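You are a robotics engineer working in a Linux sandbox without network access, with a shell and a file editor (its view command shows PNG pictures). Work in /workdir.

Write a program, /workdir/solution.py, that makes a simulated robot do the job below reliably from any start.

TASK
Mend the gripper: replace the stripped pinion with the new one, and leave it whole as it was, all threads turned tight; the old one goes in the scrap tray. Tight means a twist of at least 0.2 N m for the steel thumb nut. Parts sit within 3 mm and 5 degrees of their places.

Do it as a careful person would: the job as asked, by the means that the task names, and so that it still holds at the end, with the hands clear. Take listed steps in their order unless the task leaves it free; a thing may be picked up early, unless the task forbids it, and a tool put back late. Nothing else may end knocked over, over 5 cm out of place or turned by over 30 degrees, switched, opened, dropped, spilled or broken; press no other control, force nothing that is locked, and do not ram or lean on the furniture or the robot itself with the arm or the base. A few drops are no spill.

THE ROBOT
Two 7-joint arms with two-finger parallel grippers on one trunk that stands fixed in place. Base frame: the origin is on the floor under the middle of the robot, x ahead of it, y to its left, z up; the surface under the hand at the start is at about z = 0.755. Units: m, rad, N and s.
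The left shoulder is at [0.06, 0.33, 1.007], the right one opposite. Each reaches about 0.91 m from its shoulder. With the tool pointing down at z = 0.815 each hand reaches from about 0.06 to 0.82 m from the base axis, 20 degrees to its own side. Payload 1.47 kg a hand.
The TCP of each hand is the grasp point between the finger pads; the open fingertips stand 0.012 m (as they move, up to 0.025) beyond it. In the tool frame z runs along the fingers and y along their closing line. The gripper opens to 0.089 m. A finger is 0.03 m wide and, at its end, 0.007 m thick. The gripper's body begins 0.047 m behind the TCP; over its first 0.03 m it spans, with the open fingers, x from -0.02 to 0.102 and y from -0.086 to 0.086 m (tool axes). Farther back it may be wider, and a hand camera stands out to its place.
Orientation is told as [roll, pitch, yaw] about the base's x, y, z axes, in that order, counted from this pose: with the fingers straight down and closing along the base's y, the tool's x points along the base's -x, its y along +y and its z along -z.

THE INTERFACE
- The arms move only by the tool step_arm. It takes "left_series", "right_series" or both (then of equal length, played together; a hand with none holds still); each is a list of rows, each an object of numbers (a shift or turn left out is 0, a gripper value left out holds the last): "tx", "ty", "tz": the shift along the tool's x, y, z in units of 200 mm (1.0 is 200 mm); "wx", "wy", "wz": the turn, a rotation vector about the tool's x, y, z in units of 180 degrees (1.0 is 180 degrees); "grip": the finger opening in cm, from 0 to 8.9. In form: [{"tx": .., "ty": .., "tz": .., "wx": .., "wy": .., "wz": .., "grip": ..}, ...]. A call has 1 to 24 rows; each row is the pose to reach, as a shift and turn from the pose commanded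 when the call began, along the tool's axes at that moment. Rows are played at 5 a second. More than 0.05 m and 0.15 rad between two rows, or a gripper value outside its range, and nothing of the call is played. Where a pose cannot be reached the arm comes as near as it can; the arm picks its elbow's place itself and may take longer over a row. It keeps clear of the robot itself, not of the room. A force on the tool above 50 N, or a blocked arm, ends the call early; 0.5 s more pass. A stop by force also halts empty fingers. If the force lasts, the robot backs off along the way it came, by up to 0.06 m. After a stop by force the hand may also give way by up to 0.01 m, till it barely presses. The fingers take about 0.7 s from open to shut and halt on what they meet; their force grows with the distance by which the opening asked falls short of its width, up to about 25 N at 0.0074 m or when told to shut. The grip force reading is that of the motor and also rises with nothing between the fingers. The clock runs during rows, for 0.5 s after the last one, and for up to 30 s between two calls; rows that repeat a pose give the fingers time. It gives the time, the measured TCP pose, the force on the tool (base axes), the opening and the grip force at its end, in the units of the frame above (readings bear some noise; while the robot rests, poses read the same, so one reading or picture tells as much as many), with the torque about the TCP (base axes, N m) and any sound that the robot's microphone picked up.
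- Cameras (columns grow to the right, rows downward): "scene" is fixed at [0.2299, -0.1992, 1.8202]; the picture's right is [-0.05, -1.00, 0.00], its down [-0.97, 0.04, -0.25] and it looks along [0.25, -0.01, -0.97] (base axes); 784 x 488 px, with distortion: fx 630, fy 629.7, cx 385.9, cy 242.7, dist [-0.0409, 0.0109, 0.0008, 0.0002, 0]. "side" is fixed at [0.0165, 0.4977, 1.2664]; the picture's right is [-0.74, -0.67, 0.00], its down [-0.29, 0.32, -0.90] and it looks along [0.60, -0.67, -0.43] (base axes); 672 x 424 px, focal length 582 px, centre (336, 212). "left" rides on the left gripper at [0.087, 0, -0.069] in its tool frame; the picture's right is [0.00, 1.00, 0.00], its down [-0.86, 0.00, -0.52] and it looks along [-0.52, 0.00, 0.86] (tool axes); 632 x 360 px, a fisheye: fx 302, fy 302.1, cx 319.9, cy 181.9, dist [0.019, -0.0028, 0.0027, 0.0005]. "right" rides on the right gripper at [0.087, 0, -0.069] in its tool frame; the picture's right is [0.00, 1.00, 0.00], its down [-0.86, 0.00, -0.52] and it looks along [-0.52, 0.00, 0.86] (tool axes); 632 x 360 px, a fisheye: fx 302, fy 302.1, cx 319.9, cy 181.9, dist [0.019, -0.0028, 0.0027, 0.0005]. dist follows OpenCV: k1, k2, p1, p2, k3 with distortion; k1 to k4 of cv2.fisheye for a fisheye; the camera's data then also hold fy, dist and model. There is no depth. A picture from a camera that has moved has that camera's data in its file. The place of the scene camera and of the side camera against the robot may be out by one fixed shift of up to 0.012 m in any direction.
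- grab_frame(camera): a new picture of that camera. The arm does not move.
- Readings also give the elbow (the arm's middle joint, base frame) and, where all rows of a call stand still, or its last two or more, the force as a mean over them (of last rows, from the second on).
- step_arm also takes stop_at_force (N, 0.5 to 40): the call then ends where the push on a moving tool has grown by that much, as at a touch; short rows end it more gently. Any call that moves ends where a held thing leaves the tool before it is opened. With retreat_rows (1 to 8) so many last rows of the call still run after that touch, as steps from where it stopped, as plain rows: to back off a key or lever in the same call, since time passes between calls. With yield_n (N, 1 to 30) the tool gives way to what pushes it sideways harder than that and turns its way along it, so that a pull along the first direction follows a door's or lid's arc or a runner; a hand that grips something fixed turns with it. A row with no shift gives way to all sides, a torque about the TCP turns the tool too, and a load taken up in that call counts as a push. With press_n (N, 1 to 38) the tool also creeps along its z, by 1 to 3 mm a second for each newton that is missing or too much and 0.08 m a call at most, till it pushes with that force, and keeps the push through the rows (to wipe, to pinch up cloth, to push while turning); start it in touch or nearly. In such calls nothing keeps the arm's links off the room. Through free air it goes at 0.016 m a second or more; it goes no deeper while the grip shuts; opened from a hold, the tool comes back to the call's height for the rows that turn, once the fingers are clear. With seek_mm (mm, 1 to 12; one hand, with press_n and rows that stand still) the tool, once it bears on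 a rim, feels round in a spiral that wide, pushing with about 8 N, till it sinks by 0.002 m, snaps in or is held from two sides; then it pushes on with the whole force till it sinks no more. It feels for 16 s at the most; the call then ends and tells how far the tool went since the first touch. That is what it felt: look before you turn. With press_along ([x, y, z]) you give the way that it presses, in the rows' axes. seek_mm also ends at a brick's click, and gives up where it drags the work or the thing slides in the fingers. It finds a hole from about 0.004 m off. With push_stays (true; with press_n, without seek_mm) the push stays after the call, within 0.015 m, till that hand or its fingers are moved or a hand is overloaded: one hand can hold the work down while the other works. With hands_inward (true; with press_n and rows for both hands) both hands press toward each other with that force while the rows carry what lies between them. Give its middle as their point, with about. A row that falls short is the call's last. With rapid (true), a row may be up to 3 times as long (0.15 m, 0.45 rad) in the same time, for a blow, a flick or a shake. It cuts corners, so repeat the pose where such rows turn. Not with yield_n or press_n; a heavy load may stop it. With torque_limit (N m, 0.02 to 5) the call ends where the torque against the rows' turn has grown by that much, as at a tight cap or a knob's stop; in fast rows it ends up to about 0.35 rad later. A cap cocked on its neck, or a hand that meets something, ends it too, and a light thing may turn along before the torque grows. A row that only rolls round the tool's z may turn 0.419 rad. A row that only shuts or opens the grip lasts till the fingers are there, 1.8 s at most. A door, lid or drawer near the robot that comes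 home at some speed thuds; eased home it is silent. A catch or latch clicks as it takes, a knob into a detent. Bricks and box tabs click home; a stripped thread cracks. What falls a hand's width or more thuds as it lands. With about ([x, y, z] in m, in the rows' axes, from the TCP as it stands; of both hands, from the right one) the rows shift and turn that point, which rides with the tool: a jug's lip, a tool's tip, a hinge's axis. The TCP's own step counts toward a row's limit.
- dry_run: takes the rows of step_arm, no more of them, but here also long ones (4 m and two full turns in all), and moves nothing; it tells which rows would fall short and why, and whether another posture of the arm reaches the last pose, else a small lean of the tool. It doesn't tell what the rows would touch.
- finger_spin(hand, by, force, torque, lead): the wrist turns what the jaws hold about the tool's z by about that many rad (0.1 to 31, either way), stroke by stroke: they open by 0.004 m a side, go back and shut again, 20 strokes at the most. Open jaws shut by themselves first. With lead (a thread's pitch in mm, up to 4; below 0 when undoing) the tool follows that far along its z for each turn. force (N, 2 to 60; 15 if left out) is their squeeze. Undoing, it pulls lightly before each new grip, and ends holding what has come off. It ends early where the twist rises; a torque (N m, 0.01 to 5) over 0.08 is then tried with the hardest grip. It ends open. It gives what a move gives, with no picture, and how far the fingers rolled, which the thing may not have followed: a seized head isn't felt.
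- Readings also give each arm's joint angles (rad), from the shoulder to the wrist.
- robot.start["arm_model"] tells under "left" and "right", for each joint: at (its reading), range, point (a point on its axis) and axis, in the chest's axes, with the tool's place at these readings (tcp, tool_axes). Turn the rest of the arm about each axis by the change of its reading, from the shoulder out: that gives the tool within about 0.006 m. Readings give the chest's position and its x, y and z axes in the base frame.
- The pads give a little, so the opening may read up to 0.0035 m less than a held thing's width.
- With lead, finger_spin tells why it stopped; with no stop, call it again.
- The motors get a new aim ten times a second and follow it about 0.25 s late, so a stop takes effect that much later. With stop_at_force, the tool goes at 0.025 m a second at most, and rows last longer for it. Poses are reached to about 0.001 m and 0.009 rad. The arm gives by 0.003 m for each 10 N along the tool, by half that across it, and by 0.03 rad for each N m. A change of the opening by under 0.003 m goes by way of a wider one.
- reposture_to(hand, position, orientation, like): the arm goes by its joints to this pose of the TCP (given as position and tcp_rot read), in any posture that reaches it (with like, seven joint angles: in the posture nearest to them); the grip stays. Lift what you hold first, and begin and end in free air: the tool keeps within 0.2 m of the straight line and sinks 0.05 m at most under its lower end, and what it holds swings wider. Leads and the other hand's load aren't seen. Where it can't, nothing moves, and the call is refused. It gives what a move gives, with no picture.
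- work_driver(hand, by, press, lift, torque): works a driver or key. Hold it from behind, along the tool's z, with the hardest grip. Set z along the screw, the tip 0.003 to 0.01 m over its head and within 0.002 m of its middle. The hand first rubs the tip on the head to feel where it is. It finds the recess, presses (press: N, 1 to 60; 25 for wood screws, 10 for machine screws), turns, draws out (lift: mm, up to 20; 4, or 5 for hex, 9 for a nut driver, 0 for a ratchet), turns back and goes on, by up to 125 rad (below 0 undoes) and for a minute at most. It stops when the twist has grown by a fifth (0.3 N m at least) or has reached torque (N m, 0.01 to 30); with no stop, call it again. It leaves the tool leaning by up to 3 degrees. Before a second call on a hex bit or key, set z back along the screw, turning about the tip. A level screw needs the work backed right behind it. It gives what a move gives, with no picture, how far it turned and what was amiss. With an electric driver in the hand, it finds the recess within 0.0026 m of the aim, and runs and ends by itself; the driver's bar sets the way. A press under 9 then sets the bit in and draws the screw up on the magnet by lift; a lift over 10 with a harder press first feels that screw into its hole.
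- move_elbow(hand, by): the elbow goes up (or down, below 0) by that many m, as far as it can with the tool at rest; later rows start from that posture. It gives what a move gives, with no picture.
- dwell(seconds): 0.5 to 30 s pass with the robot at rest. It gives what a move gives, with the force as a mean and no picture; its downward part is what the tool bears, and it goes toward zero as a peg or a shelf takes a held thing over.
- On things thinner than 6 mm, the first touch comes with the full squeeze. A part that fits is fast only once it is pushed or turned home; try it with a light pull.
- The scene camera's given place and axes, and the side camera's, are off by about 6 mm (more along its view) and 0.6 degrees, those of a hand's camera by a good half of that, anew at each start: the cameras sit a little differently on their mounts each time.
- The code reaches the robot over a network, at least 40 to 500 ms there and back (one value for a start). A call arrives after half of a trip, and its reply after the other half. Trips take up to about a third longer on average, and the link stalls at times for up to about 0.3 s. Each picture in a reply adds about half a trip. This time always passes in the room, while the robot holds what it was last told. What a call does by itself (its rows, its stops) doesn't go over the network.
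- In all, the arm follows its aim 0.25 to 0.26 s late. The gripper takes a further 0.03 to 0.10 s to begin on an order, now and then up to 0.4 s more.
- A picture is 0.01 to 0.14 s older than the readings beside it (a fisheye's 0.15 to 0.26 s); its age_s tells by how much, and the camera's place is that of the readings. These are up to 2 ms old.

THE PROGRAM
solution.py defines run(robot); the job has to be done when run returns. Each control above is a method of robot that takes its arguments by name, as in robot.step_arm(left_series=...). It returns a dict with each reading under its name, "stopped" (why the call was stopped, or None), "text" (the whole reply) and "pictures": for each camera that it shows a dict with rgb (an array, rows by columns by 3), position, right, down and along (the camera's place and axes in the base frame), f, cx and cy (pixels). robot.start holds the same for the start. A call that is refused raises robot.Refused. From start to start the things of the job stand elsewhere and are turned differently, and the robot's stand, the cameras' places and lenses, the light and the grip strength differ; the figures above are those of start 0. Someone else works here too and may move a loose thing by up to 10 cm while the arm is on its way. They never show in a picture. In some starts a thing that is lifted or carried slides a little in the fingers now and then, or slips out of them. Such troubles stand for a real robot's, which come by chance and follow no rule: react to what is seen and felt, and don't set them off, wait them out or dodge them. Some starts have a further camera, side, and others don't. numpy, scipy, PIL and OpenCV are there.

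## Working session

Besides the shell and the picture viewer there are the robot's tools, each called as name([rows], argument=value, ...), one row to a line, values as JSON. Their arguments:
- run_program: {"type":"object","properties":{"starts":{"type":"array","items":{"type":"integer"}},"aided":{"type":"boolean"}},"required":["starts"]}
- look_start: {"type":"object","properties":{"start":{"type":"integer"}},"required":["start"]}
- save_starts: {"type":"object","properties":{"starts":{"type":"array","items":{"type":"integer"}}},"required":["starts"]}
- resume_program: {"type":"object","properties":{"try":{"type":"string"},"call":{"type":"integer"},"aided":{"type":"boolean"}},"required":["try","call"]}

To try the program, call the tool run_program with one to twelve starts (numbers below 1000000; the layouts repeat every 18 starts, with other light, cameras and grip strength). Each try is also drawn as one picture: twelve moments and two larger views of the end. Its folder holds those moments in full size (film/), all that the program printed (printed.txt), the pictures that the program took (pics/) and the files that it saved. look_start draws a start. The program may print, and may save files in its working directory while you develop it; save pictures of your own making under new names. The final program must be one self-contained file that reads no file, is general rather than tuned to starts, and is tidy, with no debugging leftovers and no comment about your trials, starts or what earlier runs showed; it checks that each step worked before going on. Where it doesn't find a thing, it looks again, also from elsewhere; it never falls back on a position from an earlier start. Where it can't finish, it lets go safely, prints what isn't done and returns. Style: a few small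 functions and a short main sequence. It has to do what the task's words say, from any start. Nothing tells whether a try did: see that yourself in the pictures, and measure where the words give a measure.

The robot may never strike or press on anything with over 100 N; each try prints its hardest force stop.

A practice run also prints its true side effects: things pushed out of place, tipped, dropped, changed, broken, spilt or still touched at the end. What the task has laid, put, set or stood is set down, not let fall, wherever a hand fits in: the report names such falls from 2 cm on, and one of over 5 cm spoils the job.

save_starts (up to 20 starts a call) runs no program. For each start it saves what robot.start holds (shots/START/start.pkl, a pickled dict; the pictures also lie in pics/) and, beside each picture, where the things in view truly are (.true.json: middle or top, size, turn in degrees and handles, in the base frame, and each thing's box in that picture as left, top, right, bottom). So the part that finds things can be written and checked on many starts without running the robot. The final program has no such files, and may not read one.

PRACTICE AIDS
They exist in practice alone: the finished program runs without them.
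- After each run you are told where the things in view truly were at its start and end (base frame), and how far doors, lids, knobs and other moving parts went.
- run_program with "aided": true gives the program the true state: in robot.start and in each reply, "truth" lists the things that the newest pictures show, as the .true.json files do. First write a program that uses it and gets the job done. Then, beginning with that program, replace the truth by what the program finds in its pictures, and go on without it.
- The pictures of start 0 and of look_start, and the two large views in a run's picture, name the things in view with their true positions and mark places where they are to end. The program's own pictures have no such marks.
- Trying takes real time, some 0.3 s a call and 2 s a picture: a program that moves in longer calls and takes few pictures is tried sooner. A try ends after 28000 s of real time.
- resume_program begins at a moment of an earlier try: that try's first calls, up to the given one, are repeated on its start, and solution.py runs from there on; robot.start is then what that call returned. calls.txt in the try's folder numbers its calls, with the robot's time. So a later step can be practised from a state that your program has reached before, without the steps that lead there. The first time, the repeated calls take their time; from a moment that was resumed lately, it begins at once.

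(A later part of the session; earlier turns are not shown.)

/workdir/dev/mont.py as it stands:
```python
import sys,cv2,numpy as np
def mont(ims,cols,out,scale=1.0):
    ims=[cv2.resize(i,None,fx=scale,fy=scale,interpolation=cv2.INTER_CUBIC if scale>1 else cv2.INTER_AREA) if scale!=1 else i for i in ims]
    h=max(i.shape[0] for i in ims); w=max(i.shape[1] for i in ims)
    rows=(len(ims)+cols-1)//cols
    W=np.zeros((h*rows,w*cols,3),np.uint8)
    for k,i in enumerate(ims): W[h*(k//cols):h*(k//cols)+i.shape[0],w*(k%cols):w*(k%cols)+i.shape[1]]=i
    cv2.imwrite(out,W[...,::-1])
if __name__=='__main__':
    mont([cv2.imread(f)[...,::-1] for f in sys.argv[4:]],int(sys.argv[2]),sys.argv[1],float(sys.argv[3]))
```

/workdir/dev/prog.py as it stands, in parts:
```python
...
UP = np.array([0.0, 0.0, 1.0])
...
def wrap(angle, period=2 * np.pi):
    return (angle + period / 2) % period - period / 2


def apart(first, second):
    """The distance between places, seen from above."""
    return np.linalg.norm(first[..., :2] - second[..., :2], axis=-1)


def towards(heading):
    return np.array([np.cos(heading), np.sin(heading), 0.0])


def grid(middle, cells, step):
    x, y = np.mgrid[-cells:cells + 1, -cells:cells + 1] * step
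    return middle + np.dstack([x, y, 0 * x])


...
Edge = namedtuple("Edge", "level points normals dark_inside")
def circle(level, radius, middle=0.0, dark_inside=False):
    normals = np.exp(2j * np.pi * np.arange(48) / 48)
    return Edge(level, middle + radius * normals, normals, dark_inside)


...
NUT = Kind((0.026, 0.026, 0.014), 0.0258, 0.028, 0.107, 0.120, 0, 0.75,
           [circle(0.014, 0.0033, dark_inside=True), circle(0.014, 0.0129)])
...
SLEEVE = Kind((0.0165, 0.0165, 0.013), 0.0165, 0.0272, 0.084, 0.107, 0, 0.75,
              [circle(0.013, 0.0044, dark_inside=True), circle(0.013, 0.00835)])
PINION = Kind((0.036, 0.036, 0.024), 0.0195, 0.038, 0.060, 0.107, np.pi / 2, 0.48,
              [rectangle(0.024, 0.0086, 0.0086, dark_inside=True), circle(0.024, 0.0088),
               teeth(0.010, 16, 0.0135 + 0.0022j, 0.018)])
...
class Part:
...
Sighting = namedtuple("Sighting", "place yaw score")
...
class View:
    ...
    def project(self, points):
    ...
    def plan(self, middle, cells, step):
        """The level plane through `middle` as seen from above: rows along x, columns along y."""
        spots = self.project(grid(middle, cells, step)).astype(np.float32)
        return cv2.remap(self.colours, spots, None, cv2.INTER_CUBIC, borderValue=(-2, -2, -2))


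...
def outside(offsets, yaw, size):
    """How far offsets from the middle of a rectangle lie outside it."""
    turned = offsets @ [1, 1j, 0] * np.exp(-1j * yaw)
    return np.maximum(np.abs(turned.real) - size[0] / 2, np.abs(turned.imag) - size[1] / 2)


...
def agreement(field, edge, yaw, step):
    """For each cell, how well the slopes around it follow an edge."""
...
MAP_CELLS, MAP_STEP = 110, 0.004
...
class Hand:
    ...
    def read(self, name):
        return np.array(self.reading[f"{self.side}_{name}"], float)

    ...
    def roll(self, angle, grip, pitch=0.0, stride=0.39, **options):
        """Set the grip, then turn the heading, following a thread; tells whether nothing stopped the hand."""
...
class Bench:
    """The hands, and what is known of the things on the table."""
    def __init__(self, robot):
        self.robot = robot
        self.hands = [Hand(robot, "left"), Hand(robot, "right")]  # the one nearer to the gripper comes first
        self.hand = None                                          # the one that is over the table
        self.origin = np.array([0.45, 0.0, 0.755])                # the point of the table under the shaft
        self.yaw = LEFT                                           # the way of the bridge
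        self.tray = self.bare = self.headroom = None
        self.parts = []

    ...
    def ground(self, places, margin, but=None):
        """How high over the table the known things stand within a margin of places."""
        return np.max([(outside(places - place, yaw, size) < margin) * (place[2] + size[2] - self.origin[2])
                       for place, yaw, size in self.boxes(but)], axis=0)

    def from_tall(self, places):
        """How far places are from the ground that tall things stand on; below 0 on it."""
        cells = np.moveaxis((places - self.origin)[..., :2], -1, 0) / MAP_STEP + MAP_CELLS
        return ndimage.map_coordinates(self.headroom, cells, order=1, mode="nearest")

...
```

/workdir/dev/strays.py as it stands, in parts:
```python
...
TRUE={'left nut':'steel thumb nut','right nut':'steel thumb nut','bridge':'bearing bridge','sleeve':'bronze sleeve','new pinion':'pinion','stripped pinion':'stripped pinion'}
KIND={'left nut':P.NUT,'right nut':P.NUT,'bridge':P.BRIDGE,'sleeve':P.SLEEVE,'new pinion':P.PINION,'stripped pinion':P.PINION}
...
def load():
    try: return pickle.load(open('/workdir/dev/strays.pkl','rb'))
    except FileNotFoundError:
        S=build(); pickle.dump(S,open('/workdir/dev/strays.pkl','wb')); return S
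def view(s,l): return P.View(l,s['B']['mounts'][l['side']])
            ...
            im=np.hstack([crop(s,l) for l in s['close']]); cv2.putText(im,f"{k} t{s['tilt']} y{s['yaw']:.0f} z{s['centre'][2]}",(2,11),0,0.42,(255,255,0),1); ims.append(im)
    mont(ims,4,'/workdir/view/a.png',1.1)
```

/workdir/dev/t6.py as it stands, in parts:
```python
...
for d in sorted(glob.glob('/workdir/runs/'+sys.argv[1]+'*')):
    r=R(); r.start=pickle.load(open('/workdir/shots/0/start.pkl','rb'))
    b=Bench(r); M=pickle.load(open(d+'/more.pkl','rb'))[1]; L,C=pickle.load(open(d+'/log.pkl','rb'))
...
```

View /workdir/start0/pics/000_side.png

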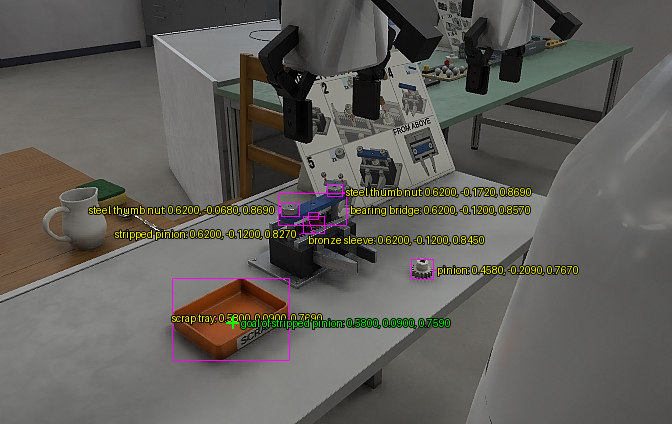

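```bash
cd /workdir; cat > dev/fp.py <<'E'
import sys; sys.path.insert(0,'/workdir/dev')
from prog import *
DRUMS={NUT:[(0.007,0,0.005),(0.0129,0.005,0.014)],SLEEVE:[(0.00835,0,0.013)],PINION:[(0.0165,0,0.010),(0.0092,0.010,0.024)]}
BORE={NUT:0.0033,SLEEVE:0.0044,PINION:0.0048}
OPT=dict(blur=0.0004,power=1.0,dark=1)
def outline(kind, axis, eye):
    """The edges of a round part around 0 that an eye sees, cast onto the level of its middle."""
    side = np.cross(axis, eye) / np.linalg.norm(np.cross(axis, eye))
    across, half = np.array([side, np.cross(axis, side)]), kind.size[2] / 2
    curves = []
    for radius, low, high in [*DRUMS[kind], (BORE[kind], 0, 2 * half)]:
        turns = np.linspace(0, 2 * np.pi, int(5000 * radius))
        rim = radius * np.column_stack([np.cos(turns), np.sin(turns)]) @ across
        curves += [rim + (level - half) * axis for level in (low, high)]
        curves += [way * radius * side + np.outer(np.arange(low, high + 1e-6, 0.001) - half, axis) for way in (-1, 1)]
    starts, ends = np.vstack([curve[:-1] for curve in curves]), np.vstack([curve[1:] for curve in curves])
    ray = ((starts + ends) / 2)[:, None] + np.outer(np.geomspace(0.001, 0.03, 10), eye / np.linalg.norm(eye))
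    level, spread = ray @ axis + half, np.linalg.norm(ray @ across.T, axis=-1)
    hidden = np.any([(spread < radius - 0.0002) & (low < level) & (level < high) for radius, low, high in DRUMS[kind]], axis=(0, 2))
    first, last = ((p - (eye - p) * p[:, 2:] / (eye[2] - p[:, 2:]))[~hidden] @ [1, 1j, 0] for p in (starts, ends))
    return Edge(0, (first + last) / 2, 1j * (last - first) / np.sqrt(0.00125 * np.abs(last - first) + 1e-12), False)

def axes_to_try():
    for tilt in np.radians([0,20,40,65,90,120,150,180]):
        for heading in np.linspace(0, 2*np.pi, 1+int(29*np.sin(tilt)), endpoint=False):
            yield np.sin(tilt)*towards(heading)+np.cos(tilt)*UP

def depth(kind,axis):
    return max(r*np.hypot(*axis[:2])-(l-kind.size[2]/2)*axis[2] for r,lo,hi in DRUMS[kind] for l in (lo,hi))

def field_of(plan,step):
    along_x, along_y = np.gradient(ndimage.gaussian_filter(plan[..., 0], OPT['blur'] / step), 1000 * step)
    slope = along_x + 1j * along_y
    return slope / np.sqrt(ndimage.gaussian_filter(np.abs(slope) ** 2, 0.001 / step) + OPT.get('floor',0.03) ** 2)

def find_pose(views,kind,near,heights,reach=0.02,step=0.001):
    cells=int((reach+0.026)/step); out=[]
    for h in heights:
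        mid=near+h*UP
        fields=[field_of(v.plan(mid,cells,step),step) for v in views]
        places=grid(mid,cells,step); ok=apart(places,near)<=reach
        for axis in axes_to_try():
            if h<depth(kind,axis)-0.003: continue
            edges=[outline(kind,axis,v.position-mid) for v in views]
            total=sum(agreement(f,e,0,step)*len(e.points) for f,e in zip(fields,edges))
            w=sum(np.sum(np.abs(e.normals)**2) for e in edges)
            i=np.unravel_index(np.where(ok,total,-9e9).argmax(),total.shape)
            out.append((total[i],w,places[i],axis))
    return out
E
cat > dev/ev13.py <<'E'
import sys,time; sys.path.insert(0,'/workdir/dev')
import strays as T, fp, numpy as np, prog as P, pickle, cv2
from multiprocessing import Pool
cv2.setNumThreads(1)
S=T.load()
def one(k):
    s=S[k]; kind=T.KIND[s['name']]
    if kind is P.BRIDGE: return None
    rng=np.random.default_rng(k); near=s['centre']+[*rng.uniform(-.008,.008,2),0]; near[2]=s['B']['origin'][2]
    h0=s['centre'][2]-near[2]
    hs=np.arange(0.007,0.03,0.005) if -0.001<h0<0.03 else h0+np.arange(-0.0115,0.012,0.005)
    if h0<0: near[2]-=0.015; hs=np.arange(0.007,0.03,0.005)
    return fp.find_pose([T.view(s,l) for l in s['close']],kind,near,hs,0.015)
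if __name__=='__main__':
    for a in sys.argv[1:]: k,v=a.split('='); fp.OPT[k]=float(v)
    t=time.time()
    with Pool(2) as p: R=p.map(one,range(len(S)))
    pickle.dump(R,open('/tmp/R.pkl','wb')); print(time.time()-t)
E
cat > dev/ev14.py <<'E'
import sys; sys.path.insert(0,'/workdir/dev')
import strays as T, numpy as np, pickle, prog as P
S=T.load(); R=pickle.load(open('/tmp/R.pkl','rb'))
for pw in (1,0.75,0.5,0.25):
    bad=[]
    for k,(s,r) in enumerate(zip(S,R)):
        if r is None: continue
        t,w,pl,ax=max(r,key=lambda x:x[0]/x[1]**pw); tilt=np.degrees(np.arccos(ax[2])); e=1000*(pl-s['centre'])
        dt=abs(tilt-s['tilt']); 
        if s['name']=='sleeve': dt=min(dt,abs(180-tilt-s['tilt']))
        line=f"{k:2d} {s['name'][-8:]:8s} true {s['tilt']:3d} got {tilt:3.0f} az {np.degrees(np.arctan2(ax[1],ax[0])):4.0f} err {np.round(e,1).tolist()} s {t/w:.2f}"
        if dt>22 or np.hypot(*e[:2])>3 or abs(e[2])>5: bad.append(k); line+=' BAD'
        if len(sys.argv)>1 and float(sys.argv[1])==pw: print(line)
    print(pw,len(bad),bad)
E
export OMP_NUM_THREADS=1 OPENBLAS_NUM_THREADS=1; python3 dev/ev13.py; python3 dev/ev14.py 0.5
```

```text
143.06991982460022
1 13 [5, 7, 10, 14, 25, 31, 34, 38, 39, 40, 42, 53, 64]
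0.75 12 [5, 7, 10, 14, 25, 31, 34, 38, 39, 42, 53, 62]
 0 left nut true   0 got   0 az    0 err [0.2, -0.7, -1.5] s 0.97
 1 ight nut true   0 got  20 az   36 err [-1.8, -1.8, -1.5] s 0.86
 2 left nut true  90 got  90 az -132 err [-0.8, -0.2, -1.5] s 0.56
 3 sleeve   true  90 got  90 az   48 err [0.4, -1.2, -0.9] s 0.71
 4 d pinion true   4 got   0 az    0 err [-0.9, 0.2, -2.9] s 0.41
 5 w pinion true 120 got  20 az   36 err [4.9, 3.9, 3.1] s 0.25 BAD
 6 sleeve   true   0 got   0 az    0 err [-0.4, -0.5, -1.5] s 0.78
 7 w pinion true   0 got  90 az  -96 err [-1.0, 8.4, 4.7] s 0.39 BAD
 8 left nut true 180 got 180 az    0 err [-0.8, -0.2, 0.1] s 0.83
10 d pinion true 120 got 150 az   24 err [5.3, 2.3, -1.9] s 0.43 BAD
11 left nut true 180 got 180 az    0 err [0.1, -0.0, -0.2] s 0.48
12 ight nut true   0 got   0 az    0 err [0.0, -0.9, -1.5] s 0.90
14 w pinion true 180 got 150 az  -72 err [10.3, 4.8, 4.8] s 0.24 BAD
15 left nut true   0 got   0 az    0 err [0.1, -0.9, -1.5] s 0.95
16 ight nut true 180 got 180 az    0 err [0.1, -0.1, -0.1] s 0.90
17 left nut true   0 got   0 az    0 err [0.5, -0.4, -1.5] s 0.93
18 w pinion true 120 got 120 az   69 err [0.4, 0.5, 3.0] s 0.41
19 left nut true 180 got 180 az    0 err [-0.3, -0.2, -0.2] s 0.82
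20 ight nut true 180 got 180 az    0 err [0.5, 1.4, -0.2] s 0.83
22 left nut true  26 got  20 az  -36 err [-0.1, -0.8, -1.5] s 0.92
23 left nut true 180 got 180 az    0 err [0.1, -0.7, -0.2] s 0.84
24 d pinion true 120 got 120 az  -28 err [0.3, -0.5, 2.8] s 0.34
25 w pinion true   0 got  90 az  -84 err [-4.4, -18.0, 14.8] s 0.33 BAD
27 d pinion true   4 got   0 az    0 err [0.2, 1.0, 0.8] s 0.49
28 left nut true   0 got   0 az    0 err [0.6, -0.8, -1.5] s 0.93
29 ight nut true  37 got  40 az  133 err [1.8, -0.9, 2.2] s 0.71
30 w pinion true   0 got   0 az    0 err [0.8, -1.1, -1.5] s 0.32
31 left nut true  90 got 150 az  -24 err [1.5, 2.1, -1.1] s 0.41 BAD
32 sleeve   true  90 got  90 az   84 err [-0.4, 0.2, -1.1] s 0.63
33 d pinion true  27 got  20 az   36 err [0.1, 1.1, -1.1] s 0.49
34 w pinion true 180 got 150 az  -48 err [-6.9, 20.0, -0.1] s 0.31 BAD
35 left nut true 180 got 180 az    0 err [-0.6, 0.3, 0.1] s 0.58
36 ight nut true 180 got 180 az    0 err [-0.1, 1.4, 0.1] s 0.82
37 sleeve   true  90 got  90 az  180 err [-0.7, -0.4, -0.9] s 0.57
38 d pinion true 180 got  90 az    0 err [-6.2, -3.0, 10.1] s 0.34 BAD
39 left nut true  90 got  20 az  144 err [5.0, 0.6, -1.1] s 0.42 BAD
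40 ight nut true 180 got 180 az    0 err [0.7, 1.1, -0.1] s 0.87
41 sleeve   true  90 got  90 az   72 err [0.3, 0.3, -1.1] s 0.66
42 d pinion true 180 got 150 az   72 err [2.4, 6.0, -0.1] s 0.28 BAD
43 left nut true 180 got 180 az    0 err [0.4, -0.3, -0.1] s 0.91
44 ight nut true 180 got 180 az    0 err [-0.0, 0.1, -0.1] s 0.90
45 sleeve   true  90 got  90 az  168 err [-0.8, -0.5, -1.1] s 0.62
46 d pinion true 120 got 120 az  -97 err [-0.5, 0.2, -2.1] s 0.42
47 w pinion true  20 got  20 az -108 err [-1.1, 0.1, -0.1] s 0.34
48 left nut true 180 got 180 az    0 err [0.2, 0.5, 0.0] s 0.83
49 d pinion true  17 got   0 az    0 err [-0.2, 2.5, -4.0] s 0.50
50 left nut true  90 got  90 az  -24 err [-0.4, 0.3, -0.8] s 0.54
51 left nut true 180 got 180 az    0 err [0.1, -0.1, 0.0] s 0.81
52 ight nut true 180 got 180 az    0 err [0.9, 0.2, 0.0] s 0.78
53 sleeve   true  90 got  40 az  -76 err [1.2, 1.5, 4.0] s 0.50 BAD
54 d pinion true  20 got  20 az  144 err [1.6, 0.3, 0.0] s 0.46
55 left nut true  90 got  90 az  168 err [-0.7, -0.1, -1.2] s 0.47
56 ight nut true 180 got 180 az    0 err [-0.4, 0.3, -0.2] s 0.89
57 w pinion true  90 got  90 az   60 err [-0.1, -0.5, -1.0] s 0.56
58 left nut true  20 got  20 az  144 err [0.9, -0.9, -2.0] s 0.85
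59 ight nut true 180 got 180 az    0 err [0.4, 0.2, 0.0] s 0.83
60 sleeve   true  90 got  90 az  180 err [0.2, -0.6, -1.0] s 0.64
61 left nut true  90 got  90 az  168 err [1.0, 0.4, -1.0] s 0.50
62 ight nut true  90 got  20 az  144 err [2.7, 4.0, -1.0] s 0.45 BAD
63 sleeve   true  90 got  90 az  144 err [1.0, -0.1, -1.0] s 0.62
64 left nut true 180 got 180 az    0 err [0.1, -0.6, 0.0] s 0.47
65 ight nut true 180 got 180 az    0 err [0.8, 0.3, 0.0] s 0.88
66 d pinion true 120 got 120 az  125 err [1.8, -0.9, -2.0] s 0.50
0.5 12 [5, 7, 10, 14, 25, 31, 34, 38, 39, 42, 53, 62]
0.25 14 [5, 7, 10, 14, 18, 24, 25, 31, 34, 38, 39, 42, 53, 62]
```

```bash
cd /workdir; cat > dev/fp.py <<'E'
import sys; sys.path.insert(0,'/workdir/dev')
from prog import *
Drum=namedtuple("Drum","low high radius teeth")
DRUMS={NUT:[Drum(0.005,0.014,0.0129,0),Drum(0,0.005,0.007,0)],SLEEVE:[Drum(0,0.013,0.00835,0)],PINION:[Drum(0,0.010,0.018,0.0045),Drum(0.010,0.024,0.0092,0)]}
BORE={NUT:0.0033,SLEEVE:0.0044,PINION:0.0048}
OPT=dict(blur=0.0004,power=1.0,dark=1,step=0.001)
def outline(kind, axes, eye):
    """The edges of a round part around 0 that an eye sees, cast onto the level of its middle."""
    half, sight, curves = kind.size[2] / 2, axes.T @ eye / np.linalg.norm(eye), []
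    for low, high, radius, teeth in [*DRUMS[kind], Drum(0, 2 * half, BORE[kind], 0)]:
        turns = np.linspace(0, 2 * np.pi, 97 if teeth else int(5000 * radius))
        rim = (radius - teeth * np.minimum(np.abs(wrap(turns, np.pi / 8)) / 0.14, 1)) * np.exp(1j * turns)
        rim = np.column_stack([rim.real, rim.imag, 0 * turns - half])
        facing = np.cross(np.diff(rim, axis=0), UP) @ sight > 0
        curves += [rim + low * UP, rim + high * UP]
        curves += [point + np.outer(np.arange(low, high + 1e-6, 0.001), UP) for point in rim[:-1][facing != np.roll(facing, 1)]]
    ends = np.hstack([[curve[:-1], curve[1:]] for curve in curves])
    ray = ends.mean(0)[:, None] + half * UP + np.outer(np.geomspace(0.001, 0.03, 10), sight)
    level, spread = ray[..., 2], np.hypot(ray[..., 0], ray[..., 1])
    hidden = np.any([(spread < radius - teeth/2 - 0.0002) & (low < level) & (level < high) for low, high, radius, teeth in DRUMS[kind]], axis=(0, 2))
    ends = ends[:, ~hidden] @ axes.T
    first, last = (ends - (eye - ends) * ends[..., 2:] / (eye[2] - ends[..., 2:])) @ [1, 1j, 0]
    return Edge(0, (first + last) / 2, 1j * (last - first) / np.sqrt(0.00125 * np.abs(last - first) + 1e-12), False)

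def axes_to_try(kind):
    for tilt in np.radians([0,20,40,65,90,120,150,180]):
        for heading in np.linspace(0, 2*np.pi, 1+int(29*np.sin(tilt)), endpoint=False):
            for spin in np.radians([0,7.5,15] if kind is PINION else [0]):
                yield Rotation.from_euler("ZYZ",[heading,tilt,spin]).as_matrix()

def depth(kind,axis):
    return max(r*np.hypot(*axis[:2])-(l-kind.size[2]/2)*axis[2] for lo,hi,r,_ in DRUMS[kind] for l in (lo,hi))

def field_of(plan,step):
    along_x, along_y = np.gradient(ndimage.gaussian_filter(plan[..., 0], OPT['blur'] / step), 1000 * step)
    slope = along_x + 1j * along_y
    return slope / np.sqrt(ndimage.gaussian_filter(np.abs(slope) ** 2, 0.001 / step) + OPT.get('floor',0.03) ** 2)

def find_pose(views,kind,near,heights,reach=0.02):
    step=OPT['step']; cells=int((reach+0.026)/step); out=[]
    for h in heights:
        mid=near+h*UP
        fields=[field_of(v.plan(mid,cells,step),step) for v in views]
        places=grid(mid,cells,step); ok=apart(places,near)<=reach
        for axes in axes_to_try(kind):
            axis=axes[:,2]
            if h<depth(kind,axis)-0.003: continue
            edges=[outline(kind,axes,v.position-mid) for v in views]
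            total=sum(agreement(f,e,0,step)*len(e.points) for f,e in zip(fields,edges))
            w=sum(np.sum(np.abs(e.normals)**2) for e in edges)
            i=np.unravel_index(np.where(ok,total,-9e9).argmax(),total.shape)
            out.append((total[i],w,places[i],axis,h-depth(kind,axis)))
    return out
E
cat > dev/ev14.py <<'E'
import sys; sys.path.insert(0,'/workdir/dev')
import strays as T, numpy as np, pickle, prog as P
S=T.load(); R=pickle.load(open('/tmp/R.pkl','rb'))
STABLE={P.NUT:(0,90,180),P.SLEEVE:(0,90,180),P.PINION:(0,90,120,180)}
for pen in (1,0.85,0.75):
  for pw in (1,0.75,0.5):
    bad=[]
    for k,(s,r) in enumerate(zip(S,R)):
        if r is None: continue
        kind=T.KIND[s['name']]; table=s['centre'][2]<0.79
        def prior(x): return 1 if round(np.degrees(np.arccos(x[3][2]))) in STABLE[kind] and (x[4]<0.003 or not table) else pen
        t,w,pl,ax,_=max(r,key=lambda x:x[0]/x[1]**pw*prior(x)); tilt=np.degrees(np.arccos(ax[2])); e=1000*(pl-s['centre'])
        dt=abs(tilt-s['tilt']); 
        if s['name']=='sleeve': dt=min(dt,abs(180-tilt-s['tilt']))
        line=f"{k:2d} {s['name'][-8:]:8s} true {s['tilt']:3d} got {tilt:3.0f} az {np.degrees(np.arctan2(ax[1],ax[0])):4.0f} err {np.round(e,1).tolist()} s {t/w:.2f}"
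        if dt>22 or np.hypot(*e[:2])>3 or abs(e[2])>5: bad.append(k); line+=' BAD'
        if len(sys.argv)>2 and float(sys.argv[1])==pw and float(sys.argv[2])==pen and ('pinion' in s['name'] or 'BAD' in line or s['tilt']==90): print(line)
    print(pen,pw,len(bad),bad)
E
export OMP_NUM_THREADS=1 OPENBLAS_NUM_THREADS=1; python3 dev/ev13.py; python3 dev/ev14.py 0.75 0.85
```

```text
221.49691367149353
1 1 5 [25, 39, 53, 62, 64]
1 0.75 4 [25, 39, 53, 62]
1 0.5 5 [25, 31, 39, 53, 62]
0.85 1 2 [25, 39]
 2 left nut true  90 got  90 az -132 err [-0.8, -0.2, -1.5] s 0.56
 3 sleeve   true  90 got  90 az   48 err [0.4, -1.2, -0.9] s 0.70
 4 d pinion true   4 got   0 az    0 err [-0.9, -0.8, 2.1] s 0.29
 5 w pinion true 120 got 120 az  -55 err [-1.1, -0.1, 3.1] s 0.28
 7 w pinion true   0 got   0 az    0 err [-1.0, -0.6, -0.3] s 0.55
10 d pinion true 120 got 120 az  180 err [-0.7, 0.3, 3.1] s 0.25
14 w pinion true 180 got 180 az    0 err [0.3, -0.2, -0.2] s 0.40
18 w pinion true 120 got 120 az   69 err [-0.6, 0.5, 3.0] s 0.29
24 d pinion true 120 got 120 az  -28 err [0.3, -0.5, -2.2] s 0.26
25 w pinion true   0 got  90 az  -84 err [-8.4, -20.0, 4.8] s 0.22 BAD
27 d pinion true   4 got   0 az    0 err [-0.8, 0.0, 0.8] s 0.36
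30 w pinion true   0 got   0 az    0 err [0.8, -1.1, -1.5] s 0.51
31 left nut true  90 got  90 az   48 err [0.5, 0.1, -1.1] s 0.47
32 sleeve   true  90 got  90 az  -96 err [-0.4, 0.2, -1.1] s 0.62
33 d pinion true  27 got  20 az   36 err [0.1, 0.1, -1.1] s 0.30
34 w pinion true 180 got 180 az    0 err [1.1, -0.0, -0.1] s 0.42
37 sleeve   true  90 got  90 az  180 err [-0.7, -0.4, -0.9] s 0.56
38 d pinion true 180 got 180 az    0 err [-1.2, 1.0, 0.1] s 0.41
39 left nut true  90 got   0 az    0 err [4.0, 4.6, -6.1] s 0.39 BAD
41 sleeve   true  90 got  90 az -108 err [0.3, 0.3, -1.1] s 0.66
42 d pinion true 180 got 180 az    0 err [-0.6, 0.0, -0.1] s 0.35
45 sleeve   true  90 got  90 az  168 err [-0.8, -0.5, -1.1] s 0.63
46 d pinion true 120 got 120 az  -83 err [0.5, -0.8, -2.1] s 0.22
47 w pinion true  20 got  20 az -108 err [-0.1, 0.1, -0.1] s 0.60
49 d pinion true  17 got  20 az  108 err [-1.2, 0.5, 1.0] s 0.31
50 left nut true  90 got  90 az  -24 err [-0.4, 0.3, -0.8] s 0.54
53 sleeve   true  90 got  40 az  -76 err [1.2, 1.5, 4.0] s 0.50 BAD
54 d pinion true  20 got  20 az  144 err [0.6, 0.3, 0.0] s 0.27
55 left nut true  90 got  90 az  168 err [-0.7, -0.1, -1.2] s 0.47
57 w pinion true  90 got  90 az   60 err [-0.1, -0.5, -1.0] s 0.44
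60 sleeve   true  90 got  90 az    0 err [0.2, -0.6, -1.0] s 0.63
61 left nut true  90 got  90 az  168 err [1.0, 0.4, -1.0] s 0.50
62 ight nut true  90 got  90 az   72 err [-0.3, -0.0, -1.0] s 0.45
63 sleeve   true  90 got  90 az  144 err [1.0, -0.1, -1.0] s 0.62
66 d pinion true 120 got 120 az  125 err [1.8, -0.9, -2.0] s 0.36
0.85 0.75 3 [25, 39, 53]
0.85 0.5 3 [25, 39, 53]
0.75 1 3 [25, 29, 39]
0.75 0.75 3 [25, 29, 39]
0.75 0.5 3 [25, 29, 39]
```

```bash
cd /workdir; cat > dev/ev15.py <<'E'
import sys; sys.path.insert(0,'/workdir/dev')
import strays as T, numpy as np, pickle, cv2
from prog import *
from mont import mont
S=T.load()
class R: pass
start=pickle.load(open('/workdir/shots/0/start.pkl','rb'))
def bench_of(s):
    r=R(); r.start=start; b=Bench(r); M=s['B']
    b.origin,b.yaw,b.bare,b.headroom,b.tray=M['origin'],M['yaw'],M['bare'],M['headroom'],Sighting(*M['tray'])
    for o in s['truth']:
        name=[k for k,v in T.TRUE.items() if v==o['name']]
        if name and np.linalg.norm(np.array(o['centre'])-s['centre'])>0.002:
            kind=T.KIND[name[0]]; p=np.array(o['centre'])-kind.size[2]/2*UP
            b.parts.append(Part(name[0],kind,p,p,np.radians(o['yaw']),'table'))
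    return b
def sample(v,pts): return cv2.remap(v.colours,v.project(pts).astype(np.float32),None,cv2.INTER_LINEAR,borderValue=(np.nan,)*3)
def changes(b,then,now):
    spots=grid(b.origin,2*MAP_CELLS,MAP_STEP/2)
    spots=spots+(b.ground(spots,0.004)+0.009)[...,None]*UP
    ch=[]
    for a,c in zip(then,now):
        A,C=sample(a,spots),sample(c,spots)
        d=C-A; bad=np.isnan(d).any(-1)|(np.nanmean(A,-1)<-1.3)&(np.nanmean(C,-1)<-1.3); d=np.nan_to_num(d); A=np.nan_to_num(A); C=np.nan_to_num(C)
        A=A+np.median(d[~bad],0)
        d=np.maximum(C-ndimage.maximum_filter(A,(3,3,1)),ndimage.minimum_filter(A,(3,3,1))-C).max(-1)
        d=np.clip(d/0.08,0,1)*~bad
        ch.append(ndimage.gaussian_filter(d,0.006/(MAP_STEP/2)))
    ch=np.sort(ch,0)
    return spots,ch
if __name__=='__main__':
  ims=[]
  for k,s in enumerate(S):
    if len(s['over'])<5: continue
    b=bench_of(s); then=[T.view(s,l) for l in s['survey'][1:6]]; now=[T.view(s,l) for l in s['over']]
    spots,ch=changes(b,then,now); m=ch[-3:].mean(0)
    known=np.min([outside(spots-p.place,p.yaw,p.kind.size) for p in b.parts],0)<0.008
    m2=m*~known*(b.from_tall(spots)>-0.06)
    peaks=np.argwhere((m2==ndimage.maximum_filter(m2,15))&(m2>0.05)); peaks=sorted(peaks,key=lambda i:-m2[tuple(i)])
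    d=[apart(spots[tuple(i)],s['centre']) for i in peaks]; rank=next((j for j,x in enumerate(d) if x<0.02),None)
    print(k,s['name'],s['tilt'],'z',s['centre'][2],'rank',rank,'d',rank is not None and round(1000*d[rank]),[round(float(m2[tuple(i)]),2) for i in peaks[:6]])
    im=np.dstack([m2*255,m2*255,known*120+(b.from_tall(spots)<0)*60]).astype(np.uint8); q=((s['centre']-b.origin)[:2]/0.002+220).astype(int); cv2.circle(im,(int(q[1]),int(q[0])),14,(255,0,0),1)
    im=np.ascontiguousarray(im[::-1,::-1][60:360]); cv2.putText(im,f"{k} {s['name']}",(4,16),0,0.6,(255,255,255),2); ims.append(im)
  mont(ims,6,'/workdir/view/a.png',0.65)
E
python3 dev/ev15.py 2>&1 | grep -v Warn | grep -v "d=C-A"
```

```text
0 left nut 0 z 0.875 rank None d False [1.0, 1.0, 1.0, 1.0, 1.0, 1.0]
1 right nut 0 z 0.875 rank None d False [1.0, 1.0, 1.0, 1.0, 1.0, 1.0]
2 left nut 90 z 0.875 rank None d False [1.0, 1.0, 1.0, 1.0, 0.96, 0.95]
3 sleeve 90 z 0.763 rank 2 d 8 [1.0, 1.0, 1.0, 1.0, 1.0, 1.0]
4 stripped pinion 4 z 0.775 rank 0 d 4 [1.0, 1.0, 1.0, 1.0, 1.0, 1.0]
5 new pinion 120 z 0.769 rank 5 d 16 [1.0, 1.0, 1.0, 1.0, 1.0, 1.0]
6 sleeve 0 z 0.845 rank None d False [1.0, 1.0, 0.99, 0.98, 0.98, 0.98]
7 new pinion 0 z 0.767 rank 11 d 18 [1.0, 1.0, 1.0, 0.99, 0.98, 0.97]
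8 left nut 180 z 0.762 rank 10 d 3 [1.0, 1.0, 1.0, 1.0, 0.99, 0.98]
9 bridge 90 z 0.775 rank 2 d 20 [1.0, 1.0, 1.0, 1.0, 1.0, 1.0]
10 stripped pinion 120 z 0.769 rank 3 d 7 [1.0, 1.0, 1.0, 1.0, 1.0, 1.0]
11 left nut 180 z 0.762 rank 27 d 12 [1.0, 1.0, 1.0, 1.0, 1.0, 0.98]
12 right nut 0 z 0.875 rank None d False [1.0, 1.0, 1.0, 1.0, 1.0, 0.99]
13 bridge 11 z 0.868 rank None d False [1.0, 1.0, 1.0, 1.0, 1.0, 0.98]
14 new pinion 180 z 0.767 rank None d False [1.0, 1.0, 1.0, 1.0, 1.0, 1.0]
15 left nut 0 z 0.875 rank None d False [1.0, 1.0, 1.0, 1.0, 1.0, 0.98]
16 right nut 180 z 0.762 rank 9 d 4 [1.0, 1.0, 1.0, 1.0, 1.0, 1.0]
17 left nut 0 z 0.875 rank None d False [1.0, 1.0, 1.0, 1.0, 1.0, 0.99]
18 new pinion 120 z 0.769 rank 4 d 16 [1.0, 1.0, 1.0, 1.0, 1.0, 1.0]
19 left nut 180 z 0.762 rank 5 d 8 [1.0, 1.0, 1.0, 0.98, 0.98, 0.94]
20 right nut 180 z 0.762 rank 4 d 7 [1.0, 1.0, 1.0, 1.0, 0.99, 0.98]
21 bridge 0 z 0.857 rank None d False [1.0, 1.0, 1.0, 1.0, 1.0, 1.0]
22 left nut 26 z 0.877 rank None d False [1.0, 1.0, 1.0, 1.0, 1.0, 1.0]
23 left nut 180 z 0.762 rank 8 d 10 [1.0, 1.0, 1.0, 0.99, 0.99, 0.99]
24 stripped pinion 120 z 0.769 rank 0 d 17 [1.0, 1.0, 1.0, 1.0, 1.0, 0.99]
25 new pinion 0 z 0.767 rank 44 d 20 [1.0, 1.0, 1.0, 1.0, 0.99, 0.99]
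26 bridge 90 z 0.821 rank 14 d 7 [1.0, 1.0, 1.0, 1.0, 1.0, 0.99]
27 stripped pinion 4 z 0.776 rank 0 d 4 [1.0, 1.0, 1.0, 1.0, 1.0, 1.0]
28 left nut 0 z 0.875 rank None d False [1.0, 1.0, 1.0, 1.0, 0.99, 0.98]
29 right nut 37 z 0.765 rank 15 d 10 [1.0, 1.0, 1.0, 1.0, 1.0, 0.99]
30 new pinion 0 z 0.874 rank 84 d 15 [1.0, 1.0, 1.0, 1.0, 1.0, 1.0]
```

View /workdir/view/a.png

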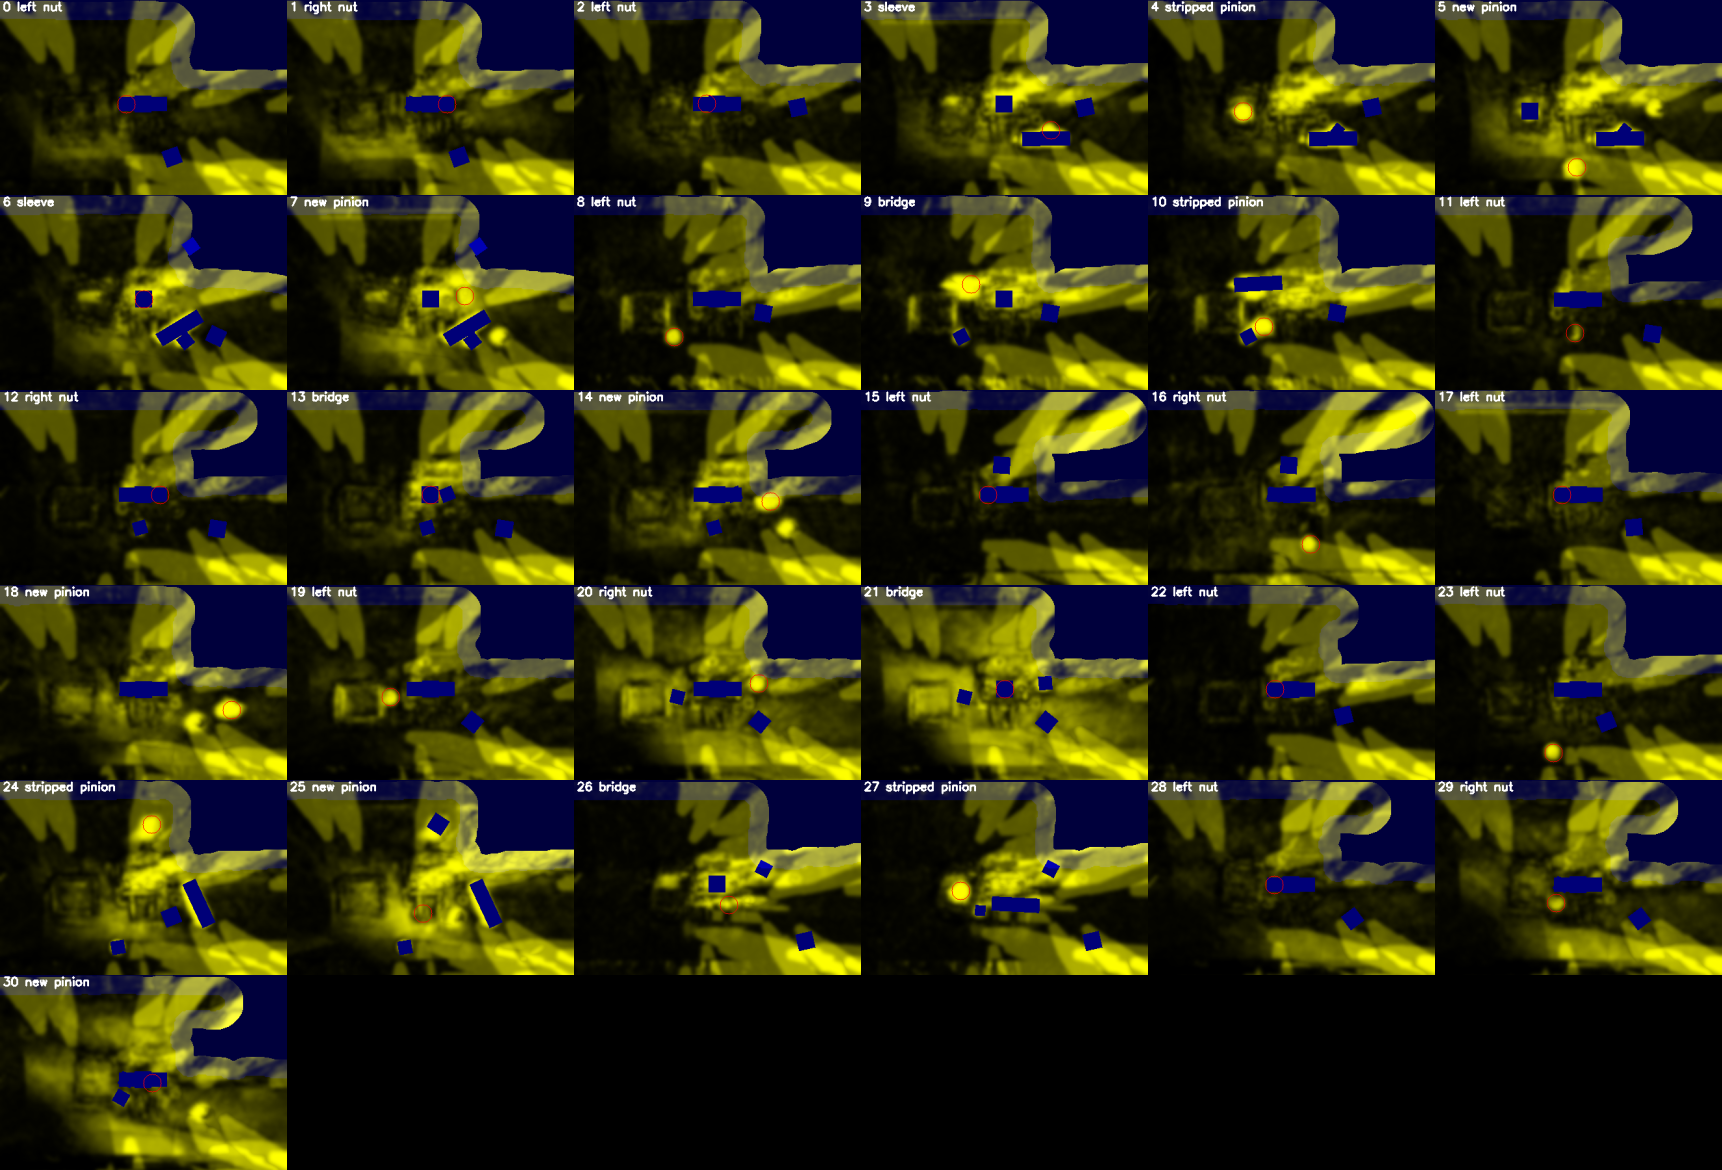

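```bash
cd /workdir; python3 - <<'E'
s=open('dev/ev15.py').read()
i=s.index('def sample'); j=s.index("if __name__")
s=s[:i]+'''def sample(v,pts): return cv2.remap(v.colours,v.project(pts).astype(np.float32),None,cv2.INTER_CUBIC,borderValue=(-2,-2,-2))
def edginess(plan): return np.linalg.norm([ndimage.gaussian_gradient_magnitude(plan[..., k], 0.7) for k in range(3)], axis=0)
def changes(b,then,now):
    spots=grid(b.origin,2*MAP_CELLS,MAP_STEP/2)
    spots=spots+(b.ground(spots,0.004)+0.009)[...,None]*UP
    tot=cnt=0
    for a,c in zip(then,now):
        A,C=sample(a,spots),sample(c,spots)
        ok=~ndimage.maximum_filter(np.minimum(A.mean(-1),C.mean(-1))<-1.25,5)
        old=ndimage.maximum_filter(edginess(A),3)
        d=np.clip((edginess(C)-1.3*old-0.015)/0.04,0,1)
        tot=tot+d*ok; cnt=cnt+ok
    g=lambda x: ndimage.gaussian_filter(x*1.0,0.008/(MAP_STEP/2))
    return spots,g(tot)/(g(cnt)+1)
'''+s[j:]
s=s.replace("spots,ch=changes(b,then,now); m=ch[-3:].mean(0)","spots,m=changes(b,then,now)").replace("m2*255,m2*255","np.clip(m2*500,0,255),np.clip(m2*500,0,255)").replace("m2>0.05","m2>0.02")
s=s.replace("    if len(s['over'])<5: continue","    if len(s['over'])<5 or (s['tilt']<30 and s['centre'][2]>0.84 and k!=30): continue")
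open('dev/ev15.py','w').write(s)
E
python3 dev/ev15.py 2>&1
```

```text
2 left nut 90 z 0.875 rank None d False [0.21, 0.2, 0.18, 0.18, 0.17, 0.17]
3 sleeve 90 z 0.763 rank 0 d 12 [0.7, 0.39, 0.34, 0.29, 0.28, 0.24]
4 stripped pinion 4 z 0.775 rank 4 d 16 [0.58, 0.4, 0.36, 0.28, 0.27, 0.27]
5 new pinion 120 z 0.769 rank 0 d 7 [0.6, 0.59, 0.39, 0.37, 0.28, 0.28]
7 new pinion 0 z 0.767 rank 0 d 7 [0.6, 0.56, 0.5, 0.45, 0.38, 0.31]
8 left nut 180 z 0.762 rank 0 d 6 [0.59, 0.18, 0.17, 0.14, 0.14, 0.13]
9 bridge 90 z 0.775 rank None d False [0.59, 0.31, 0.25, 0.25, 0.23, 0.19]
10 stripped pinion 120 z 0.769 rank 0 d 17 [0.58, 0.32, 0.29, 0.23, 0.22, 0.22]
11 left nut 180 z 0.762 rank 3 d 9 [0.19, 0.18, 0.17, 0.17, 0.15, 0.13]
14 new pinion 180 z 0.767 rank 0 d 15 [0.64, 0.21, 0.18, 0.17, 0.16, 0.14]
16 right nut 180 z 0.762 rank 0 d 9 [0.6, 0.19, 0.16, 0.15, 0.14, 0.13]
18 new pinion 120 z 0.769 rank 0 d 14 [0.8, 0.36, 0.23, 0.21, 0.18, 0.17]
19 left nut 180 z 0.762 rank 0 d 3 [0.59, 0.26, 0.17, 0.14, 0.13, 0.13]
20 right nut 180 z 0.762 rank 0 d 8 [0.53, 0.18, 0.18, 0.18, 0.17, 0.16]
23 left nut 180 z 0.762 rank 0 d 9 [0.64, 0.26, 0.21, 0.18, 0.16, 0.13]
24 stripped pinion 120 z 0.769 rank None d False [0.56, 0.53, 0.52, 0.35, 0.31, 0.3]
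25 new pinion 0 z 0.767 rank None d False [0.51, 0.5, 0.45, 0.41, 0.3, 0.29]
26 bridge 90 z 0.821 rank 2 d 8 [0.31, 0.29, 0.26, 0.25, 0.24, 0.21]
27 stripped pinion 4 z 0.776 rank 0 d 17 [0.34, 0.33, 0.26, 0.22, 0.22, 0.2]
29 right nut 37 z 0.765 rank 1 d 4 [0.24, 0.23, 0.19, 0.17, 0.15, 0.14]
30 new pinion 0 z 0.874 rank 26 d 12 [0.25, 0.23, 0.22, 0.19, 0.18, 0.17]
```

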